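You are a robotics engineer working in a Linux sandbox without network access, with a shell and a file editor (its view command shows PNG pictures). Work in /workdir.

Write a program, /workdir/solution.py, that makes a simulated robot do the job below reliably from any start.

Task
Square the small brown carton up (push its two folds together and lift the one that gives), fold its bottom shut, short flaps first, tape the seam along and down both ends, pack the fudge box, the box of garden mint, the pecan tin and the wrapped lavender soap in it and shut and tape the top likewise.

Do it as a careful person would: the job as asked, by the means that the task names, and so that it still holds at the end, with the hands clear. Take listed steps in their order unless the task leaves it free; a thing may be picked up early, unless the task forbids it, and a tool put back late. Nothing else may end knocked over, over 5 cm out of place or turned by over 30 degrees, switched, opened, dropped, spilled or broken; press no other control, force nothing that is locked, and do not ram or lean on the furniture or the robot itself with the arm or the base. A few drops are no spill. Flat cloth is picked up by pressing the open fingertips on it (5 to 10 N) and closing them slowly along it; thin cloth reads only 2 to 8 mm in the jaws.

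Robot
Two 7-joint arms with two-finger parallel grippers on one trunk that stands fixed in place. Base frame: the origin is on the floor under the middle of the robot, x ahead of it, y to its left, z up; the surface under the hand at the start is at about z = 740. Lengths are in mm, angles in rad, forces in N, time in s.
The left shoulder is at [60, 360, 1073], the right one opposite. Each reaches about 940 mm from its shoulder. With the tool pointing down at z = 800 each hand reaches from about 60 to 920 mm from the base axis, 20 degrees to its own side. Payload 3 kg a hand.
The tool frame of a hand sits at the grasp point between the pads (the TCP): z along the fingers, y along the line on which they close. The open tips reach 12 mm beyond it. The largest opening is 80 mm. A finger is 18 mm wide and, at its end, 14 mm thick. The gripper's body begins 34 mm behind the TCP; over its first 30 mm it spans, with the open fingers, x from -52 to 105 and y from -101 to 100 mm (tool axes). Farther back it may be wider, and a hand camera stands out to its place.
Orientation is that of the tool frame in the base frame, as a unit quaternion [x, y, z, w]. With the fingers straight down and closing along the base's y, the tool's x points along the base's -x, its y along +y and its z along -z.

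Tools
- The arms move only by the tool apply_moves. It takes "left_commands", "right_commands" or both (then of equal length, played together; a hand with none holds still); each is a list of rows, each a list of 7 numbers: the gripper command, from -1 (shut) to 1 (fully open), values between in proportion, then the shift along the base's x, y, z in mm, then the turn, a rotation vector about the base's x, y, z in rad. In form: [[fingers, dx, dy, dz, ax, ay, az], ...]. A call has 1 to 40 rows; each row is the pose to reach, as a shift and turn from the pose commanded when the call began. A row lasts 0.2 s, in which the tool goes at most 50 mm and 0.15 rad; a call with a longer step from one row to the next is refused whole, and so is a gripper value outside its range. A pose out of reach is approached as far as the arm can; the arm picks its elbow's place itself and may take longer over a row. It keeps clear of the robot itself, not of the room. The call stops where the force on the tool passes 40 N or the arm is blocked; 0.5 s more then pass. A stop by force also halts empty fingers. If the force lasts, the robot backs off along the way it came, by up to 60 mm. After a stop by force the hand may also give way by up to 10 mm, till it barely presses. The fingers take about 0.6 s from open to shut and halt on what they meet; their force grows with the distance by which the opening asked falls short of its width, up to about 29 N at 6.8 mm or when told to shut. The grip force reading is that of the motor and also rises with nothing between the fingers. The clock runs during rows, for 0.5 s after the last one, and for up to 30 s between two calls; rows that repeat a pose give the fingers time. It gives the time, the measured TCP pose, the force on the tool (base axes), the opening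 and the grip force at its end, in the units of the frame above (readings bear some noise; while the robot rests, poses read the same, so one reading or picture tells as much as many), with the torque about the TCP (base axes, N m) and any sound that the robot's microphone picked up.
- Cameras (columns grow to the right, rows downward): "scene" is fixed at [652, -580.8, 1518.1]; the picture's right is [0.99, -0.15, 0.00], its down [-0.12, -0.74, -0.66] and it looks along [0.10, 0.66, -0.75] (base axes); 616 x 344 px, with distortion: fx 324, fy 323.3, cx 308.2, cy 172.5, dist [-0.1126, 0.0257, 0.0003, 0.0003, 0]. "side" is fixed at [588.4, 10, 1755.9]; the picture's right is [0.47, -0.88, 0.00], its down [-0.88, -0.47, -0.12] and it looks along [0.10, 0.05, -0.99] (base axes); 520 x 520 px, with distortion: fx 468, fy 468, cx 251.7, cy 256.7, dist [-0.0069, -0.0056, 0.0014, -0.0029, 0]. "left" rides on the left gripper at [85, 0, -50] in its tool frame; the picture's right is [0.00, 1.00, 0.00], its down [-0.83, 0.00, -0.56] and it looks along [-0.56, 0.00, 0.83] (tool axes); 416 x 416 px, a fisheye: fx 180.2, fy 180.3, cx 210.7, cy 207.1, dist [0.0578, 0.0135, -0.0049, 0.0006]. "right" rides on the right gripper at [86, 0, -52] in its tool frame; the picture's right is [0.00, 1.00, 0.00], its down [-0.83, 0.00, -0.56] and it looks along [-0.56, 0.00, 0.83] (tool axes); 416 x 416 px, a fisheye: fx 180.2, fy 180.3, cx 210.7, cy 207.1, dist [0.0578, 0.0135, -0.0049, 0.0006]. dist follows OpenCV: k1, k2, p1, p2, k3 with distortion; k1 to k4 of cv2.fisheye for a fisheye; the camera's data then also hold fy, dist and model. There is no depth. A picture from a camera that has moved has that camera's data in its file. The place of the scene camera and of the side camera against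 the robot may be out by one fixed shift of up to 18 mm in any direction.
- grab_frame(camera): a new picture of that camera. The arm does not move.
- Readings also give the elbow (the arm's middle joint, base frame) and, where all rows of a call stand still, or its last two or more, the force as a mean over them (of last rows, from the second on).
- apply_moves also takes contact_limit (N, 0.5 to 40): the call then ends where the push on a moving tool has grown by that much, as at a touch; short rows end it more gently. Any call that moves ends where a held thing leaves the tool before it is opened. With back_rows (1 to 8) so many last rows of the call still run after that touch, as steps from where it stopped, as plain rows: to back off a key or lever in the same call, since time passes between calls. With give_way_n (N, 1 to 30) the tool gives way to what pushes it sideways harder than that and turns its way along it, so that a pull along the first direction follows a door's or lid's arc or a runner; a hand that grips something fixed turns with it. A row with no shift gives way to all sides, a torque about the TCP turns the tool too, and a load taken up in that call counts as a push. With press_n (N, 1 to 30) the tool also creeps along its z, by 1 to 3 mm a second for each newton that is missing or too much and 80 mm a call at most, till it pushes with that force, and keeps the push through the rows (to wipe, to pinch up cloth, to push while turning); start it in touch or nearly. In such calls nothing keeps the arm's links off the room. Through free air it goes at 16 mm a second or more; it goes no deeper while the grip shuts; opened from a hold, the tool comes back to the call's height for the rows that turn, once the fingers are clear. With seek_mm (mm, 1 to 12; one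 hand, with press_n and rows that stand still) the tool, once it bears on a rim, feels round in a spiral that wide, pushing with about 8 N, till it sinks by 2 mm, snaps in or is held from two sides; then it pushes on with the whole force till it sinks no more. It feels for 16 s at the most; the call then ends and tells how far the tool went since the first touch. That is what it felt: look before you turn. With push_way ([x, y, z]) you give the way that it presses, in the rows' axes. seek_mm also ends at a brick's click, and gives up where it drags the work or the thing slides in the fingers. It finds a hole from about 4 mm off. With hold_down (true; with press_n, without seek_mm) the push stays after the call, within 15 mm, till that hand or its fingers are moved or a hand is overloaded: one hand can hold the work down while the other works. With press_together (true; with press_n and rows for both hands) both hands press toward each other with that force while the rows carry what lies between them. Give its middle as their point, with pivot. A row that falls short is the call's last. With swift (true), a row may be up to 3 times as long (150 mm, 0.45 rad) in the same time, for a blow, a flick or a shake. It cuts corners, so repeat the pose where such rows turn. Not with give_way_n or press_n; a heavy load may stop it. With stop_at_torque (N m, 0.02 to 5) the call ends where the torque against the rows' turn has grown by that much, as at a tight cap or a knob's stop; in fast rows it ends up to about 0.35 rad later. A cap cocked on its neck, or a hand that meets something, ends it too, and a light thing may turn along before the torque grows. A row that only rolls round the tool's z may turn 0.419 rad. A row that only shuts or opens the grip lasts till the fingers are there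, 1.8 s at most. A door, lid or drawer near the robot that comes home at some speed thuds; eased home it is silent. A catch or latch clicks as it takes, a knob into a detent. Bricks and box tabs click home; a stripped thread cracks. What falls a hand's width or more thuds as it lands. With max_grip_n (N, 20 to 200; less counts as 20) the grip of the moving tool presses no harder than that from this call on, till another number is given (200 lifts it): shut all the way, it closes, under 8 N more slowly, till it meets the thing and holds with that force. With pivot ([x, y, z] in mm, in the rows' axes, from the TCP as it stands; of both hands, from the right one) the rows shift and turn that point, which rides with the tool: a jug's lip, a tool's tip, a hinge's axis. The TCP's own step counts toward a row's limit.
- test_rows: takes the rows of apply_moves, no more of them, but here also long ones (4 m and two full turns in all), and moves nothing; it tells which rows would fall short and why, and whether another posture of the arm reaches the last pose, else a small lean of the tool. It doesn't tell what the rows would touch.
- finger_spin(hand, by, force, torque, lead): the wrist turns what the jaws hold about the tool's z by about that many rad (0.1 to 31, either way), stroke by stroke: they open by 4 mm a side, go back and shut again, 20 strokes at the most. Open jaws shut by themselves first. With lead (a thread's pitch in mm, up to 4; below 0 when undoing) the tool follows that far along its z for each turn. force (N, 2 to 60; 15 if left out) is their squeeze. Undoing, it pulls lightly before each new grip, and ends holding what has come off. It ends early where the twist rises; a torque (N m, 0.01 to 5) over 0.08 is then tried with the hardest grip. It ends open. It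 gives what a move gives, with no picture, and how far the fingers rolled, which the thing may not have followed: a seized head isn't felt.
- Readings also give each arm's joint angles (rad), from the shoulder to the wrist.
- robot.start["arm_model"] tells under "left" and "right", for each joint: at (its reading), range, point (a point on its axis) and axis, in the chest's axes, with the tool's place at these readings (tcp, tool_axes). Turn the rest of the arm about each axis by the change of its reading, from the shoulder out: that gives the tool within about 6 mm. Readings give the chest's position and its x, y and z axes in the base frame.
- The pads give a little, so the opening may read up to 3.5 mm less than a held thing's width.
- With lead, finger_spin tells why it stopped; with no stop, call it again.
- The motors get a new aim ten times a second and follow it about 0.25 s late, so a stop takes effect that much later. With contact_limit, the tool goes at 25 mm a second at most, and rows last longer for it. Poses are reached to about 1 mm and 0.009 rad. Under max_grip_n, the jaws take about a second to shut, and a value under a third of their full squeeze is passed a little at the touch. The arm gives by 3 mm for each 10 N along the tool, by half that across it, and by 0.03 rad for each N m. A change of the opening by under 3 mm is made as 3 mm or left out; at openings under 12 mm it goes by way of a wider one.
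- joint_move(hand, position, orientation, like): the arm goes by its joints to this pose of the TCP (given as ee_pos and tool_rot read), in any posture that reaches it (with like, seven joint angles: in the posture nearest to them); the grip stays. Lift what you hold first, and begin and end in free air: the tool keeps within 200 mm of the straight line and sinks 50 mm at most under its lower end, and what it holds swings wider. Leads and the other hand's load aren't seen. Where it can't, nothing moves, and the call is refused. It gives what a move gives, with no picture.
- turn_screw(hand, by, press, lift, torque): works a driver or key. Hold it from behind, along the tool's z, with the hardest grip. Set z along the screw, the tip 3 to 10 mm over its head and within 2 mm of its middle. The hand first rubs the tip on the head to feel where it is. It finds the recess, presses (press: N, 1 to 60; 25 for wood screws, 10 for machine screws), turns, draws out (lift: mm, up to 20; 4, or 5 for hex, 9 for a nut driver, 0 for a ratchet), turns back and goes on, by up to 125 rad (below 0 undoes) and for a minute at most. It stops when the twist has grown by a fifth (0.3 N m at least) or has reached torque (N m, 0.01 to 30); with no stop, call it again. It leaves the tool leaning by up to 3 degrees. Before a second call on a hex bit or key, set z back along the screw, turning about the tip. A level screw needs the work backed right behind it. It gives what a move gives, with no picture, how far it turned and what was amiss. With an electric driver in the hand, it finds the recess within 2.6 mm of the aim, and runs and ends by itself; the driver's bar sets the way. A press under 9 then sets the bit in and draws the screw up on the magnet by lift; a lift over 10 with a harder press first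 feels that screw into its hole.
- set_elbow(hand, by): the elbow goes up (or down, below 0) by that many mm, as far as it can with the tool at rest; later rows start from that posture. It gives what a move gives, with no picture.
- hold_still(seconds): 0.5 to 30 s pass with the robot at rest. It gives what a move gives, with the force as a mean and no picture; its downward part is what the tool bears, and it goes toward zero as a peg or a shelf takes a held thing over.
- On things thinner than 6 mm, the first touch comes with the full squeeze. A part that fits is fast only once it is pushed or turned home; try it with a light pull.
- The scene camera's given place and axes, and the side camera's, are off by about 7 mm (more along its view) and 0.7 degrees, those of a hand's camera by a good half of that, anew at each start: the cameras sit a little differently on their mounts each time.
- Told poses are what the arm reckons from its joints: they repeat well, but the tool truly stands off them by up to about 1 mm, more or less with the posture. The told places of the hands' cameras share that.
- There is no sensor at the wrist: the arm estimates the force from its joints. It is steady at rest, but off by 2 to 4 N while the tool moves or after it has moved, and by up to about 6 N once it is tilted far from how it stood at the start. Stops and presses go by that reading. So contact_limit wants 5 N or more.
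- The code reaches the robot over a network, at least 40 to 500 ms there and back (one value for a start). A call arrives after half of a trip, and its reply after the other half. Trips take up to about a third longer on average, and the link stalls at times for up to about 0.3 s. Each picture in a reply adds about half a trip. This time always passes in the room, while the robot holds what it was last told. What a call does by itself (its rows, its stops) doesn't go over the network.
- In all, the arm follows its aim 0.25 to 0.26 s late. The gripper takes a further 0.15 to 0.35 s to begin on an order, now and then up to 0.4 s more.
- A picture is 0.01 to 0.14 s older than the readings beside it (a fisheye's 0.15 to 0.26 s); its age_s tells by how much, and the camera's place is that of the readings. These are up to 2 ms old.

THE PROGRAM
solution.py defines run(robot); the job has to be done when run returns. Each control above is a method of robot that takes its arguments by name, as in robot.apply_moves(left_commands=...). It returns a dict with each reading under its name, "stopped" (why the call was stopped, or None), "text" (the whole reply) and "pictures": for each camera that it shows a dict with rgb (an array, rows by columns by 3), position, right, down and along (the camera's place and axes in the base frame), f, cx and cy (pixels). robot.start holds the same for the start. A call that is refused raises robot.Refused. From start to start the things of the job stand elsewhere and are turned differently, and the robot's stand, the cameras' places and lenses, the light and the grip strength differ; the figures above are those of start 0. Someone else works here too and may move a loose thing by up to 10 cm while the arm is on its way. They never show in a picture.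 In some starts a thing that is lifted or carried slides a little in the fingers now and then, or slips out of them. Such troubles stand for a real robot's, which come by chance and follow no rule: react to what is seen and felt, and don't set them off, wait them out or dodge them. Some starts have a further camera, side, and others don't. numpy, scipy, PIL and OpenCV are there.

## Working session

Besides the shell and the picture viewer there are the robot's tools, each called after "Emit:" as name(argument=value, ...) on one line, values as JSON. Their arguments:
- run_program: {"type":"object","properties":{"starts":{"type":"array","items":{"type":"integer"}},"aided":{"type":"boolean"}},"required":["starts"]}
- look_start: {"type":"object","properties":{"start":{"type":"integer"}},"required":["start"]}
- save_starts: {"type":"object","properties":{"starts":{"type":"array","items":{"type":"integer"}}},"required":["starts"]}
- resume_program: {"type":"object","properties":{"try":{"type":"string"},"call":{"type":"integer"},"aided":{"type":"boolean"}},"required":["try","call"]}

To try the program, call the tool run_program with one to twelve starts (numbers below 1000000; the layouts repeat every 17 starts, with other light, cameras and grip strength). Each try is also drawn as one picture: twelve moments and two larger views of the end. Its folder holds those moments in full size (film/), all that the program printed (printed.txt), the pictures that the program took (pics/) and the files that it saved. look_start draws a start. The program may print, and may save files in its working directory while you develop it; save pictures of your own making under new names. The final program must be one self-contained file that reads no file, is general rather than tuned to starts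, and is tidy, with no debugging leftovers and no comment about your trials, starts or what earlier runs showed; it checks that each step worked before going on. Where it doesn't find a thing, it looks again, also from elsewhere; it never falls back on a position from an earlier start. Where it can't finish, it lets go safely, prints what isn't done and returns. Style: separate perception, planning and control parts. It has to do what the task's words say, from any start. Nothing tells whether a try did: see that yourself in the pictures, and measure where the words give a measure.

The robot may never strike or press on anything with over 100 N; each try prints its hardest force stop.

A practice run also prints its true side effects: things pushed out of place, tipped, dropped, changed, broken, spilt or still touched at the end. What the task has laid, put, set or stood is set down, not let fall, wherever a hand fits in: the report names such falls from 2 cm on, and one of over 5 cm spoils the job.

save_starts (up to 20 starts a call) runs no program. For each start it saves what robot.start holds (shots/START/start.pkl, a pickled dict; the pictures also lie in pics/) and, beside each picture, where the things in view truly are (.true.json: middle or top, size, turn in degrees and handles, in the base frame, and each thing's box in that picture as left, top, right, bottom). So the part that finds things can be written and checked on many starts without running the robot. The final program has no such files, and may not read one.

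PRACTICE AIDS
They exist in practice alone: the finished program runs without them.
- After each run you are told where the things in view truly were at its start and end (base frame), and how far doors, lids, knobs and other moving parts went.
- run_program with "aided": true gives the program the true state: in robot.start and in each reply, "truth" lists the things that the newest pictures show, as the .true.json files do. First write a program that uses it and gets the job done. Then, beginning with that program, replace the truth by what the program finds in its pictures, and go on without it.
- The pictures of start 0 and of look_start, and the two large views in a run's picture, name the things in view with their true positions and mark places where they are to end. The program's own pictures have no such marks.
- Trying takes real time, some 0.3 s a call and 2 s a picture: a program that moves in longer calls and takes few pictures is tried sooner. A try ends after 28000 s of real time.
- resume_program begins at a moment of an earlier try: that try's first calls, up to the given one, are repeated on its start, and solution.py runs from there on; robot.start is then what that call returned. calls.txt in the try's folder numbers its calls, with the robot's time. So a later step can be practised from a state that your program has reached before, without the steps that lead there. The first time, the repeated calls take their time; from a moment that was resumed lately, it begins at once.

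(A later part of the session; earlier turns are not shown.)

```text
truly, at the end (base frame, mm): small brown carton middle [627.0, -199.0, 792.0], turned 171.0 degrees; fudge box middle [535.0, 125.0, 760.0], turned 6.0 degrees; small brown carton inside top [639.0, -122.0, 751.0], turned 171.0 degrees; box of garden mint middle [524.0, 225.0, 764.0], turned 6.0 degrees; pecan tin middle [632.0, 136.0, 763.0], turned 6.0 degrees; wrapped lavender soap middle [621.0, 230.0, 757.0], turned 6.0 degrees; small brown carton front top flap middle [626.0, -201.0, 881.0], turned to 1.4 degrees (shut 90.0, open 0.0); small brown carton back top flap middle [650.0, -51.0, 887.0], turned to 0.9 degrees (shut 90.0, open 0.0); small brown carton right top flap middle [532.0, -110.0, 880.0], turned to 0.0 degrees (shut 90.0, open 0.0); small brown carton left top flap middle [743.0, -143.0, 880.0], turned to 1.3 degrees (shut 90.0, open 0.0); small brown carton back wall middle [650.0, -47.0, 798.0], turned to 90.1 degrees (shut 90.0, open 0.0); small brown carton right wall middle [533.0, -107.0, 795.0], turned to 89.9 degrees (shut 90.0, open 0.0); small brown carton left wall middle [744.0, -140.0, 795.0], turned to 89.9 degrees (shut 90.0, open 0.0); small brown carton back bottom flap middle [645.0, -83.0, 744.0], turned to 87.9 degrees (shut 90.0, open 0.0); small brown carton right bottom flap middle [571.0, -111.0, 748.0], turned to 89.6 degrees (shut 90.0, open 0.0); small brown carton front bottom flap middle [633.0, -160.0, 742.0], turned to 87.9 degrees (shut 90.0, open 0.0)
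truly, parts that move: small brown carton back wall turns from 90 (shut) to 0 (open) degrees: 178 at the start, 45 to 178 on the way, 90.1 at the end; small brown carton back bottom flap turns from 90 (shut) to 0 (open) degrees: 0 at the start, -5.2 to 90.3 on the way, 87.9 at the end; small brown carton back top flap turns from 90 (shut) to 0 (open) degrees: 0 at the start, -0.6 to 1.2 on the way, 0.9 at the end; small brown carton front bottom flap turns from 90 (shut) to 0 (open) degrees: 0 at the start, -4.5 to 90.3 on the way, 87.9 at the end; small brown carton left wall turns from 90 (shut) to 0 (open) degrees: 2 at the start, 2 to 135 on the way, 89.9 at the end; small brown carton front top flap turns from 90 (shut) to 0 (open) degrees: 0 at the start, 0 to 2 on the way, 1.4 at the end; small brown carton left bottom flap turns from 90 (shut) to 0 (open) degrees: 0 at the start, 0 to 150 on the way, 89.6 at the end; small brown carton left top flap turns from 90 (shut) to 0 (open) degrees: 0 at the start, 0 to 1.6 on the way, 1.3 at the end
.....................................................................................................................................................................................................................................................................................................................................................................................................................................................................................................................................................................................................................................................................................................................................................................................................................................................................................................................................................................................................................................................................................................................................................................................................................................................................................................................................................................................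..............................................................................................................................................................................................................................................................................................................................................................................................................................................................................................................................................................................................................................................................................................................................................................................................................................................................................................................................................................................................................................................................................................................................................................................................................

start 16: the program ran to its end; ended at 392 s after 152 calls; force stops 0; side effects: none; picture: runs/082_start16/film.png
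truly, at the start (base frame, mm): small brown carton middle [607.0, -87.0, 742.0], turned -6.0 degrees; fudge box middle [634.0, 135.0, 760.0], turned 46.0 degrees; small brown carton inside top [602.0, -131.0, 818.0], turned -6.0 degrees; box of garden mint middle [562.0, 204.0, 764.0], turned 46.0 degrees; pecan tin middle [701.0, 205.0, 763.0], turned 46.0 degrees; wrapped lavender soap middle [633.0, 271.0, 757.0], turned 46.0 degrees; small brown carton left bottom flap middle [568.0, -168.0, 748.0], turned to 0.0 degrees (shut 90.0, open 0.0); small brown carton front bottom flap middle [597.0, -175.0, 742.0], turned to 0.0 degrees (shut 90.0, open 0.0); wooden gift tray middle [629.0, 202.0, 745.0], turned 46.0 degrees; small brown carton left wall middle [577.0, -84.0, 748.0], turned to 2.0 degrees (shut 90.0, open 0.0); small brown carton back bottom flap middle [746.0, -191.0, 751.0], turned to 0.0 degrees (shut 90.0, open 0.0); small brown carton back wall middle [756.0, -102.0, 751.0], turned to 178.0 degrees (shut 90.0, open 0.0); small brown carton left top flap middle [586.0, 1.0, 748.0], turned to 0.0 degrees (shut 90.0, open 0.0); lid middle [650.0, 560.0, 1010.0], turned 90.0 degrees; small brown carton front top flap middle [616.0, 2.0, 742.0], turned to 0.0 degrees (shut 90.0, open 0.0); water bottle middle [650.0, 560.0, 906.0], turned 90.0 degrees
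truly, at the end (base frame, mm): small brown carton middle [624.0, -208.0, 866.0], turned -10.0 degrees; fudge box middle [634.0, 135.0, 760.0], turned 46.0 degrees; small brown carton inside top [638.0, -133.0, 911.0], turned -10.0 degrees; box of garden mint middle [562.0, 204.0, 764.0], turned 46.0 degrees; pecan tin middle [701.0, 205.0, 763.0], turned 46.0 degrees; wrapped lavender soap middle [633.0, 271.0, 757.0], turned 46.0 degrees; small brown carton front bottom flap middle [631.0, -171.0, 917.0], turned to 90.3 degrees (shut 90.0, open 0.0); small brown carton left bottom flap middle [573.0, -123.0, 913.0], turned to 90.6 degrees (shut 90.0, open 0.0); small brown carton back bottom flap middle [651.0, -96.0, 917.0], turned to 90.3 degrees (shut 90.0, open 0.0); small brown carton right bottom flap middle [708.0, -144.0, 913.0], turned to 90.9 degrees (shut 90.0, open 0.0); small brown carton left wall middle [536.0, -114.0, 866.0], turned to 87.5 degrees (shut 90.0, open 0.0); lid middle [650.0, 560.0, 1010.0], turned 90.0 degrees; small brown carton back wall middle [657.0, -58.0, 866.0], turned to 92.5 degrees (shut 90.0, open 0.0); wooden gift tray middle [629.0, 202.0, 745.0], turned 46.0 degrees; water bottle middle [650.0, 560.0, 906.0], turned 90.0 degrees; small brown carton front top flap middle [624.0, -208.0, 778.0], turned to 0.6 degrees (shut 90.0, open 0.0)
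truly, parts that move: small brown carton left bottom flap turns from 90 (shut) to 0 (open) degrees: 0 at the start, 0 to 149.8 on the way, 90.6 at the end; small brown carton front bottom flap turns from 90 (shut) to 0 (open) degrees: 0 at the start, -1.8 to 90.3 on the way, 90.3 at the end; small brown carton left wall turns from 90 (shut) to 0 (open) degrees: 2 at the start, 2 to 135 on the way, 87.5 at the end; small brown carton back bottom flap turns from 90 (shut) to 0 (open) degrees: 0 at the start, -2 to 90.3 on the way, 90.3 at the end; small brown carton back wall turns from 90 (shut) to 0 (open) degrees: 178 at the start, 45 to 178 on the way, 92.5 at the end; small brown carton left top flap turns from 90 (shut) to 0 (open) degrees: 0 at the start, 0 to 0.4 on the way, 0.3 at the end; small brown carton front top flap turns from 90 (shut) to 0 (open) degrees: 0 at the start, 0 to 1.3 on the way, 0.6 at the end; small brown carton back top flap turns from 90 (shut) to 0 (open) degrees: 0 at the start, -1.4 to 2 on the way, 0.2 at the end
.....................................................................................................................................................................................................................................................................................................................................................................................................................................................................................................................................................................................................................................................................................................................................................................................................................................................................................................................................................................................................................................................................................................................................................................................................................................................................................................................................................................................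..............................................................................................................................................................................................................................................................................................................................................................................................................................................................................................................................................................................................................................................................................................................................................................................................................................................................................................................................................................................................................................................................................................................................................................................................................
```

```bash
cd /workdir; ls runs | tail -20; cat dev/rep.sh; dev/rep.sh 082 'FAIL|anew|TAPE|== end|SLID|Trace|Error|YAW| jm |not done' 170
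```

```text
078_start9
079_start1
079_start10
079_start11
079_start12
079_start13
079_start14
079_start16
079_start2
079_start5
079_start8
080_start12
081_start16
082_start1
082_start10
082_start12
082_start14
082_start16
082_start5
082_start8
#!/bin/bash
# rep.sh RUN [pattern]: condensed printouts
for d in /workdir/runs/$1*; do echo "#### $(basename $d)"; grep -v '^\.\.\.\.' $d/printed.txt | grep -E "${2:-.}" | cut -c1-${3:-190}; done
#### 082_start1
    #40 jm tip_up right [0.7, -0.2, -0.7, 2.2, 0.4, 0.9, -1.4] -> [ 0.5 -0.3  0.1  2.9 -2.3  1.1  1.1] 
    #90 tape gun in hand [-33.9  17.2  -3.4] w22.0 SLID
    YAW line 5 [ 2.1 -2.6  0.1] [ 0.  1. 11.] [ 3.  2. -8.]
    YAW line 24 [ 4.2 -2.1  0.8] [ 6. -2. 13.] [-5.  2. -7.]
    YAW line 24 [ 6.1 -0.8  1.7] [ 9. -3. 12.] [-9.  2. -8.]
    YAW line 24 [9.1 1.  3.7] [11. -2. 11.] [-9.  2. -8.]
    YAW line 24 [12.5  2.9  5.9] [12. -2. 11.] [-11.   2.  -8.]
    YAW line 24 [16.2  5.1  8.4] [12. -2. 11.] [-10.   2.  -8.]
    YAW line 24 [19.3  7.6 10.6] [12. -1. 11.] [-10.   1.  -8.]
    YAW line 17 [18.1  6.1 10.7] [ 7.  0. 12.] [ 0. -0. -8.]
    YAW line 19 [16.2  8.4 10.8] [ 2.  0. -0.] [ 1.  1. -7.]
  TAPE #120 [1.0, 1.0, 1.0] laps(693,-168,-10) c88 F[100, 100, 90, 89] a0.78
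    #171 udge box in hand [-30.5   0.5  -4.5] w48.0 SLID
Starting the step anew: the pecan tin is not to be seen from close by.
Starting the step anew: the pecan tin is not to be seen from close by.
    #315 der soap in hand [-26.7  -0.1  -3.3] w49.9 SLID
    YAW line 5 [ 1.9 -2.7  0.1] [ 1. -2. 10.] [ 1. -0. -8.]
    #381 tape gun in hand [-33.2  19.   -3.6] w22.6 SLID
    #388 tape gun in hand [-34.1  16.7  -3. ] w22.0 SLID
    YAW line 24 [ 4.6 -2.2  0.5] [ 8. -4. 12.] [-9.  2. -9.]
    YAW line 24 [ 6.9 -0.6  1.8] [10. -3. 12.] [-11.   2. -10.]
    YAW line 24 [11.   2.1  4. ] [ 9. -1. 13.] [-10.   1.  -8.]
    YAW line 24 [14.3  4.1  5.9] [10. -0. 12.] [-10.   2.  -9.]
    YAW line 24 [16.3  5.   7. ] [10. -1. 12.] [-14.   1.  -8.]
  TAPE #408 [1.0, 0.88, 1.0] ight(695,-167,-14) c93 F[89, 90, 90, 90] a0.72
== end #412 t923
#### 082_start10
    #41 jm tip_up right [0.8, -0.1, -0.8, 2.2, 0.4, 0.9, -1.4] -> [ 0.6 -0.2  0.1  2.8 -2.1  1.2  1.1] 
    YAW line 5 [-1.9  1.5 -0. ] [-0.  3. 16.] [-0.  1. -3.]
    #95 tape gun in hand [-30.6  19.7  -2.8] w22.9 SLID
    #99 tape gun in hand [-31.8  16.9  -3. ] w22.1 SLID
    YAW line 24 [1.9 3.1 0.9] [ 5. -1. 16.] [-8.  3. -4.]
    YAW line 24 [5.4 4.3 2.4] [ 9. -2. 15.] [-14.   4.  -1.]
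Starting the step anew: a hand could not reach its place.
  TAPE #122 [1.0, 1.0, 1.0] laps(625,-128,-18) c88 F[101, 101, 89, 89] a0.76
    #198 den mint in hand [-6.2 -0.4 23.1] w70.2 SLID
Starting the step anew: stopped in row 4 (left hand): the held thing left the tool; the commanded pose is now the measured one.
    YAW line 5 [-2.  -0.1 -0.2] [-0.  2. 17.] [-3.  0. -2.]
    #338 tape gun in hand [-29.7  19.7  -2.6] w22.9 SLID
    #340 tape gun in hand [-30.6  16.6  -2.5] w22.1 SLID
    YAW line 24 [1.2 0.7 0.2] [ 2. -1. 18.] [-11.   3.  -4.]
    YAW line 24 [2.9 1.  0.4] [ 6. -2. 17.] [-13.   3.  -3.]
    YAW line 24 [4.7 1.6 1. ] [ 9. -2. 16.] [-15.   4.  -3.]
Starting the step anew: a hand could not reach its place.
    #356 jm travel right [1.4, -1.6, -1.7, 2.3, 2.9, -0.6, -2.2] -> [ 0.4  0.5 -0.7  1.6  0.3  1.2 -0.4] 
FAILED the tape gun is not to be seen
#### 082_start12
    #41 jm tip_up right [0.4, 0.1, -0.5, 2.0, 0.5, 1.0, -1.6] -> [ 0.4 -0.2  0.1  2.7 -2.5  1.   1.2] 
    YAW line 5 [ 0.1 -0.6  0.2] [-1. -2. 15.] [ 5. -1. -6.]
    #102 tape gun in hand [-34.1  16.5  -2.9] w22.1 SLID
    YAW line 24 [3.7 0.2 1.3] [ 2. -1. 15.] [-4.  1. -6.]
    YAW line 24 [5.9 1.1 1.8] [ 4. -1. 15.] [-5.  2. -6.]
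    YAW line 24 [8.9 2.9 4.1] [ 5. -1. 14.] [-5.  0. -6.]
    YAW line 24 [12.3  5.4  6.5] [ 5.  0. 15.] [-7.  2. -5.]
    YAW line 24 [14.5  6.5  7.7] [ 6.  1. 14.] [-9.  1. -6.]
    YAW line 24 [18.9  9.2 10.9] [ 6.  1. 15.] [-5.  0. -6.]
    YAW line 17 [18.1  7.8 10.8] [ 1.  2. 16.] [ 5. -2. -5.]
    YAW line 19 [16.7  9.6 10.8] [-3.  2. -0.] [ 6. -0. -7.]
  TAPE #124 [1.0, 1.0, 1.0] laps(708,-155,-10) c88 F[98, 98, 90, 90] a0.80
    #196 den mint in hand [-11.1   0.2  25.5] w69.9 SLID
    YAW line 5 [ 0.3 -2.2  0.1] [-2. -1. 14.] [ 6. -2. -4.]
    #314 tape gun in hand [-33.2  19.4  -2.7] w23.4 SLID
    #315 tape gun in hand [-32.7  16.6  -2. ] w22.1 SLID
    YAW line 24 [ 4.7 -0.6  1.2] [ 3. -1. 11.] [-4.  1. -6.]
    YAW line 24 [8.  1.7 2.9] [ 4.  0. 11.] [-5. -1. -6.]
    YAW line 24 [10.2  2.8  3.8] [ 5.  0. 11.] [-6. -1. -5.]
    YAW line 24 [14.   5.2  5.8] [ 4.  1. 11.] [-6.  0. -7.]
    YAW line 24 [16.7  6.   6.9] [ 4.  1. 11.] [-5. -0. -6.]
    YAW line 24 [20.2  8.8  9.4] [ 4.  2. 10.] [-4.  0. -6.]
  TAPE #337 [1.0, 0.88, 1.0] ight(714,-152,-11) c93 F[90, 89, 90, 90] a0.72
== end #340 t806
#### 082_start14
    #33 jm tip_up right [0.8, -0.2, -0.7, 2.2, 0.4, 0.9, -1.4] -> [ 0.8 -0.2 -0.   2.7 -2.   1.3  1. ] 
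Starting the step anew: stopped in row 14 (right hand): the held thing left the tool; the commanded pose is now the measured one.
  TAPE #116 [0.0, 0.0, 0.0] laps(619,-124,-19) c88 F[95, 94, 90, 90] a0.60
    YAW line 5 [0.3 0.1 0. ] [-0.  1. 10.] [ 1. -3. -4.]
    YAW line 24 [-1.9  0.6  0.5] [-4.  2. 10.] [ 8. -6. -3.]
    YAW line 7 [-7.  -1.7 -1.2] [-3.  1.  6.] [ 2. -3.  3.]
    YAW line 14 [-2.8 -0.6  0.7] [ 1. -2.  6.] [-3. -1. -4.]
    YAW line 24 [2.5 0.9 3.5] [ 2. -2.  6.] [-6. -0. -6.]
    YAW line 24 [6.5 2.1 4.9] [ 2. -1.  6.] [-4. -0. -4.]
    YAW line 24 [10.2  2.7  6.8] [ 2. -1.  6.] [-4. -0. -5.]
    YAW line 24 [13.2  3.3  7.7] [ 2. -1.  6.] [-5.  1. -4.]
    YAW line 24 [16.1  3.4  8.4] [ 3. -1.  6.] [-5. -0. -4.]
    YAW line 24 [19.8  4.1  9.2] [ 3. -1.  6.] [-5. -1. -3.]
Starting the step anew: a hand could not reach its place.
  TAPE #165 [1.0, 1.0, 0.25] laps(636,-125,-9) c89 F[95, 93, 89, 89] a0.64
Starting the step anew: stopped in row 6 (right hand): the force on the tool passed its limit at 56 N (the readings are from after the stop) (hand on the other arm); the 
  TAPE #184 [1.0, 1.0, 0.38] laps(639,-127,-9) c91 F[95, 93, 90, 90] a0.69
    #199 tape gun in hand [-30.4  16.9  16.3] w21.8 SLID
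    YAW line 5 [ 0.7 -2.  -0.2] [-2.  1. 12.] [ 1. -2. -4.]
    #203 tape gun in hand [-30.2  19.4  16.3] w22.6 SLID
    #207 tape gun in hand [-31.   16.6  15.2] w21.8 SLID
    YAW line 24 [ 1.9 -1.1  0.4] [ 0. -0. 15.] [-6. -1. -5.]
    #211 tape gun in hand [-34.3  17.1  16.6] w21.8 SLID
    YAW line 19 [-0.1  2.2  0.2] [-1. -1. -0.] [ 1. -2. -5.]
    #213 tape gun in hand [-31.9  17.9  20.4] w21.8 SLID
  TAPE #224 [1.0, 1.0, 1.0] laps(638,-123,-9) c90 F[95, 93, 90, 89] a0.69
FAILED the carton does not come out as it should
#### 082_start16
    #48 jm tip_up right [0.8, -0.1, -0.8, 2.2, 0.4, 0.9, -1.4] -> [ 0.6 -0.3  0.1  2.8 -2.2  1.2  1.1] 
    YAW line 5 [-0.8  0.6  0.4] [-2.  2. 12.] [ 1. -0. -2.]
    #103 tape gun in hand [-33.1  20.3  -2.3] w23.1 SLID
    #106 tape gun in hand [-34.3  17.5  -2.4] w22.1 SLID
    YAW line 14 [ 0.9 -0.2  0.7] [-0.  1. 17.] [-4.  1. -1.]
    YAW line 24 [3.8 1.4 1.5] [ 5. -0. 16.] [-10.   2.  -3.]
    YAW line 24 [6.  2.  2.5] [ 7. -0. 16.] [-12.   4.  -3.]
    YAW line 24 [8.6 3.5 4. ] [ 8. -0. 16.] [-13.   3.  -3.]
    YAW line 24 [12.3  5.1  6.3] [ 8.  1. 16.] [-13.   3.  -3.]
    YAW line 24 [16.9  7.7  9. ] [ 8.  1. 16.] [-12.   3.  -3.]
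    YAW line 24 [19.1  9.1 10.3] [ 8.  1. 16.] [-13.   3.  -2.]
    YAW line 17 [18.5  7.8 10.3] [ 4.  1. 17.] [ 2.  0. -2.]
Starting the step anew: a hand could not reach its place.
    #125 jm travel right [1.5, -1.7, -1.6, 2.2, 2.9, -0.6, -2.2] -> [ 0.7  0.5 -1.   1.7  0.5  1.2 -0.4] 
FAILED the tape gun is not to be seen from close by
#### 082_start5
    #42 jm tip_up right [0.9, -0.1, -0.7, 2.2, 0.4, 0.8, -1.3] -> [ 0.9 -0.1 -0.1  2.6 -2.1  1.2  1. ] 
    YAW line 5 [ 1.3 -1.4  0.4] [-1. -0. 16.] [ 0.  4. -6.]
    YAW line 24 [ 4.7 -0.5  1.4] [ 2. -5. 18.] [-9.  6. -6.]
    YAW line 24 [6.3 0.4 1.9] [ 5. -5. 18.] [-12.   6.  -6.]
    YAW line 24 [10.1  2.3  3.8] [ 8. -5. 16.] [-12.   6.  -7.]
    YAW line 24 [11.7  3.4  4.6] [10. -5. 16.] [-13.   6.  -6.]
    YAW line 17 [10.4  1.9  4.8] [ 3. -1. 19.] [ 1.  4. -6.]
Starting the step anew: a hand could not reach its place.
  TAPE #134 [1.0, 1.0, 1.0] laps(627,-76,-17) c88 F[100, 98, 90, 89] a0.73
Starting the step anew: the box of garden mint is not between the fingers.
    YAW line 5 [ 1.3 -0.   0.2] [-1. -0. 15.] [ 2.  4. -6.]
    YAW line 24 [4.7 0.6 0.7] [ 2. -3. 17.] [-10.   6.  -6.]
    YAW line 24 [6.6 1.5 0.9] [ 5. -4. 16.] [-12.   7.  -6.]
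    YAW line 24 [8.5 2.  1.6] [ 7. -4. 16.] [-14.   9.  -7.]
    YAW line 19 [5.5 2.7 1.8] [ 1. -2.  2.] [-1.  5. -5.]
  TAPE #371 [1.0, 1.0, 1.0] ight(625,-81,-21) c93 F[89, 88, 90, 90] a0.70
== end #376 t829
#### 082_start8
    #41 jm tip_up right [0.8, -0.1, -0.8, 2.2, 0.4, 0.9, -1.4] -> [ 0.6 -0.3  0.1  2.8 -2.2  1.2  1.1] 
    YAW line 5 [-1.1  2.3  0.2] [-0. -0. 13.] [ 3. -2. -3.]
    YAW line 24 [1.  1.9 0.6] [ 2. -1. 16.] [-6.  2. -4.]
Starting the step anew: a hand could not reach its place.
    #113 jm travel right [1.5, -1.7, -1.6, 2.3, 2.9, -0.6, -2.2] -> [ 0.5  0.5 -0.9  1.7  0.4  1.2 -0.4] 
FAILED the tape gun is not to be seen
```

```bash
cd /workdir; wc -l src/*.py; cat src/a_base.py src/b_models.py
```

```text
  111 src/a_base.py
  223 src/b_models.py
  375 src/c_perception.py
  438 src/d_planning.py
  162 src/e_control.py
  534 src/f_job.py
 1843 total
"""Makes up a flat carton, tapes its bottom, packs four things in it and tapes its top.

The parts, in order: geometry, the model of the carton, perception, planning, control, the job.
Lengths are in mm and angles in degrees, in the base frame unless a comment says otherwise.
"""
import math
from contextlib import contextmanager, suppress
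from dataclasses import dataclass, replace
from functools import lru_cache, partial
from typing import NamedTuple

import cv2
import numpy as np
from scipy.spatial.transform import Rotation

HANDS = ('left', 'right')
SIDE = {'left': 1, 'right': -1}
TABLE = 740.0


class Trouble(Exception):
    """A step did not come out as it should."""


class OutOfReach(Trouble):
    """An arm could not follow its way."""


# ======================================================================================
# Geometry
# ======================================================================================

def vec(*values):
    return np.array(values, float)


X, Y, Z = np.eye(3)


def unit(v):
    return v / np.linalg.norm(v)


def cross(a, b):
    return vec(a[1] * b[2] - a[2] * b[1], a[2] * b[0] - a[0] * b[2], a[0] * b[1] - a[1] * b[0])


def sin(angle):
    return math.sin(math.radians(angle))


def cos(angle):
    return math.cos(math.radians(angle))


def wrap(angle, period=360.0):
    return (angle + period / 2) % period - period / 2


def level(heading):
    """The level unit vector with this heading."""
    return vec(cos(heading), sin(heading), 0)


def heading_of(v):
    return math.degrees(math.atan2(v[1], v[0]))


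def about(axis, angle):
    return Rotation.from_rotvec(unit(axis) * math.radians(angle)).as_matrix()


def at_height(p, z):
    return vec(p[0], p[1], z)


def grid_of(*axes):
    """Every combination of the values, one to a row."""
    return np.stack(np.meshgrid(*axes), -1).reshape(-1, len(axes)).astype(float)


def tool_axes(fingers, closing):
    """The tool's rotation from the way its fingers point and the line on which they close."""
    z = unit(fingers)
    y = unit(closing - z * (closing @ z))
    return np.column_stack([cross(y, z), y, z])


def downward(camera_way, lean=0.0):
    """A hand that points down, camera toward camera_way, wrist leaning to the camera's side."""
    fingers = -Z * cos(lean) - camera_way * sin(lean)
    return tool_axes(fingers, cross(camera_way, Z))


DOWN = downward(-X)


class Pose(NamedTuple):
    """Where a hand is: its TCP, its rotation and the opening of its jaws."""
    p: np.ndarray
    R: np.ndarray
    grip: float

    def shifted(self, by):
        return self._replace(p=self.p + by)

    def at_height(self, z):
        return self._replace(p=at_height(self.p, z))

    def opened(self, grip):
        return self._replace(grip=grip)


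# ======================================================================================
# Models of the things
# ======================================================================================

class Prism:
    """A convex outline drawn out along z, with points along its edges."""

    def __init__(self, outline, half_height, spacing):
        corners = np.column_stack([outline, np.zeros(len(outline))])
        sides = np.roll(corners, -1, 0) - corners
        outward = np.array([unit(np.cross(side, Z)) for side in sides])
        self.normals = np.vstack([outward, Z, -Z])
        self.offsets = np.r_[(outward * corners).sum(1), half_height, half_height]
        samples = []
        for k, (corner, side) in enumerate(zip(corners, sides)):
            low, high = corner - Z * half_height, corner + Z * half_height
            for start, run, other in ((high, side, Z), (low, side, -Z),
                                      (low, high - low, outward[k - 1])):
                count = round(np.linalg.norm(run) / spacing)
                samples += [(start + run * (i + 0.5) / count, unit(run), outward[k], other)
                            for i in range(count)]
        self.points, self.tangents, self.faces_a, self.faces_b = np.array(samples).swapaxes(0, 1)


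@lru_cache(None)
def cuboid(length, width, height, spacing):
    corners = np.array([(1, -1), (1, 1), (-1, 1), (-1, -1)]) * (length / 2, width / 2)
    return Prism(corners, height / 2, spacing)


@lru_cache(None)
def cylinder(diameter, height):
    corners = [level(angle)[:2] * diameter / 2 for angle in range(0, 360, 15)]
    return Prism(corners, height / 2, diameter / 8)


class Block(NamedTuple):
    """A prism in its place."""
    shape: Prism
    centre: np.ndarray
    axes: np.ndarray

    def entry(self, eye, rays):
        """How far along each ray, as a share of it, the block is met."""
        normals = self.shape.normals @ self.axes.T
        room = self.shape.offsets - normals @ (eye - self.centre)
        rate = rays @ normals.T
        share = room / np.where(np.abs(rate) < 1e-9, 1e-9, rate)
        near = np.where(rate <= -1e-9, share, 0).max(1)
        far = np.where(rate > -1e-9, share, np.inf).min(1)
        return np.where(near < far, near, np.inf)


@dataclass(frozen=True)
class Thing:
    """Something that rests on the table, with the heading of its long axis."""
    x: float
    y: float
    heading: float

    @property
    def u(self):
        return level(self.heading)

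    @property
    def v(self):
        return level(self.heading + 90)

    def point(self, u, v, z):
        return vec(self.x, self.y, z) + self.u * u + self.v * v

    def beyond(self, points, length, width):
        """How far the points lie outside a rectangle about the thing, seen from above."""
        offsets = points - self.point(0, 0, 0)
        return np.maximum(np.abs(offsets @ self.u) - length / 2, np.abs(offsets @ self.v) - width / 2)

    def moved(self, x, y, heading):
        return replace(self, x=x, y=y, heading=heading)

    def facing(self, heading, period=180):
        """The same thing, told from the end that is nearer to this heading."""
        return replace(self, heading=heading + wrap(self.heading - heading, period))


def place_of(thing):
    return vec(thing.x, thing.y, thing.heading)


def is_at(thing, goal):
    x, y, heading = place_of(thing) - place_of(goal)
    return abs(x) < 20 and abs(y) < 25 and abs(wrap(heading)) < 8


CARD = 3.5
LENGTH, WIDTH, FLAP = 210.0, 150.0, 75.0
LONG_HEIGHT, SHORT_HEIGHT = 101.0, 94.0
FLAT_LENGTH, FLAT_WIDTH = LENGTH + WIDTH, LONG_HEIGHT + 2 * FLAP
SLOT = 3.5
FAR_END, NEAR_END, LEFT_SIDE, RIGHT_SIDE = range(4)
SHORT_FLAPS, LONG_FLAPS = (FAR_END, NEAR_END), (LEFT_SIDE, RIGHT_SIDE)
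LYING, ON_FLAPS, ON_END, UPRIGHT = 'lying', 'on its flaps', 'on its end', 'upright'


@dataclass(frozen=True)
class Carton(Thing):
    """The carton: a tube of four walls with a flap at either end of each.

    corner is the angle between its walls. flaps are the angles, positive inward, of the flaps
    that are up, at +u, -u, +v and -v; on its end, of those that point toward -u.
    """
    stance: str = LYING
    corner: float = 2.0
    flaps: tuple = (0.0, 0.0, 0.0, 0.0)
    other_flaps: tuple = (0.0, 0.0, 0.0, 0.0)
    colour = 'card'

    @property
    def centre(self):
        height = {LYING: CARD + WIDTH / 2 * sin(self.corner), ON_FLAPS: LONG_HEIGHT / 2 + FLAP,
                  ON_END: LENGTH / 2 + CARD, UPRIGHT: (LONG_HEIGHT + CARD) / 2}[self.stance]
        return vec(self.x, self.y, TABLE + height)

    @property
    def top(self):
        """The middle of the upper face when the flaps are shut."""
        return self.centre + Z * (LONG_HEIGHT + CARD) / 2

    def facing(self, heading):
        if abs(wrap(self.heading - heading)) <= 90:
            return self
        a, b, c, d = self.flaps
        e, f, g, h = self.other_flaps
        return replace(super().facing(heading), flaps=(b, a, d, c), other_flaps=(f, e, h, g))

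    def with_flaps(self, which, angle):
        return replace(self, flaps=tuple(angle if k in which else old
                                         for k, old in enumerate(self.flaps)))

    def walls(self):
        """For each wall its middle, its outward normal, the tube's axis, its length and height."""
        along, across, axis = {LYING: (self.u, Z, -self.v), ON_END: (Z, self.v, -self.u)}.get(
            self.stance, (self.u, self.v, Z))
        slant = along * cos(self.corner) + across * sin(self.corner)
        normal = along * sin(self.corner) - across * cos(self.corner)
        centre = self.centre
        short = [(centre + s * (along * LENGTH + normal * CARD) / 2, s * normal, axis,
                  WIDTH, SHORT_HEIGHT) for s in (1, -1)]
        long = [(centre + s * (slant * WIDTH + across * CARD) / 2, s * across, axis,
                 LENGTH, LONG_HEIGHT) for s in (1, -1)]
        return short + long

    def hinge(self, flap):
        """The middle of an upper flap's hinge, and the way inward from it."""
        middle, normal, axis, _, height = self.walls()[flap]
        return middle + axis * height / 2, -normal

    def blocks(self):
        """The four walls, the four upper flaps and the four others."""
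        walls = self.walls()
        blocks = []
        for middle, normal, axis, length, height in walls:
            axes = np.column_stack([cross(axis, normal), axis, normal])
            blocks.append(Block(cuboid(length, height, CARD, 10), middle, axes))
        for end, angles in ((1, self.flaps), (-1, self.other_flaps)):
            for (middle, normal, axis, length, height), angle in zip(walls, angles):
                out = end * axis * cos(angle) - normal * sin(angle)
                side = cross(axis, normal)
                blocks.append(Block(cuboid(length - 2 * SLOT, FLAP, CARD, 10),
                                    middle + (end * axis * height + out * FLAP) / 2,
                                    np.column_stack([side, out, cross(side, out)])))
        return blocks


class Kind(NamedTuple):
    """One of the things to pack: its looks, how well a picture has to agree with it, its size."""
    name: str
    colour: str
    agreement: float
    length: float
    width: float
    height: float


FUDGE = Kind('fudge box', 'white', 0.62, 78, 50, 32)
MINT = Kind('box of garden mint', 'green', 0.45, 72, 48, 40)
TIN = Kind('pecan tin', 'red', 0.45, 55, 55, 38)
SOAP = Kind('wrapped lavender soap', 'purple', 0.45, 74, 50, 26)
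KINDS = (FUDGE, MINT, TIN, SOAP)
TRAY_SIDE, TRAY_FLOOR = 212.0, TABLE + 4


@dataclass(frozen=True)
class Item(Thing):
    kind: Kind = FUDGE
    foot: float = TRAY_FLOOR

    @property
    def colour(self):
        return self.kind.colour

    def blocks(self):
        *_, length, width, height = self.kind
        shape = cylinder(length, height) if length == width else cuboid(length, width, height, 6)
        return [Block(shape, self.point(0, 0, self.foot + height / 2), about(Z, self.heading))]


def tray_under(items):
    """The tray, which looks like the table, from the things that stand in rows on it."""
    x, y, _ = np.mean([place_of(item) for item in items], 0)
    return Thing(x, y, next(item.heading for item in items if item.kind is not TIN))


@dataclass(frozen=True)
class Gun(Thing):
    """The tape gun, lying on its side with its nose toward +u."""
    colour = 'gun'

    def blocks(self):
        axes = about(Z, self.heading)
        return [Block(cylinder(107, 50), self.point(35, 11, TABLE + 29), axes),
                Block(cuboid(134, 20, 30, 8), self.point(-84, -15.5, TABLE + 29), axes)]
```

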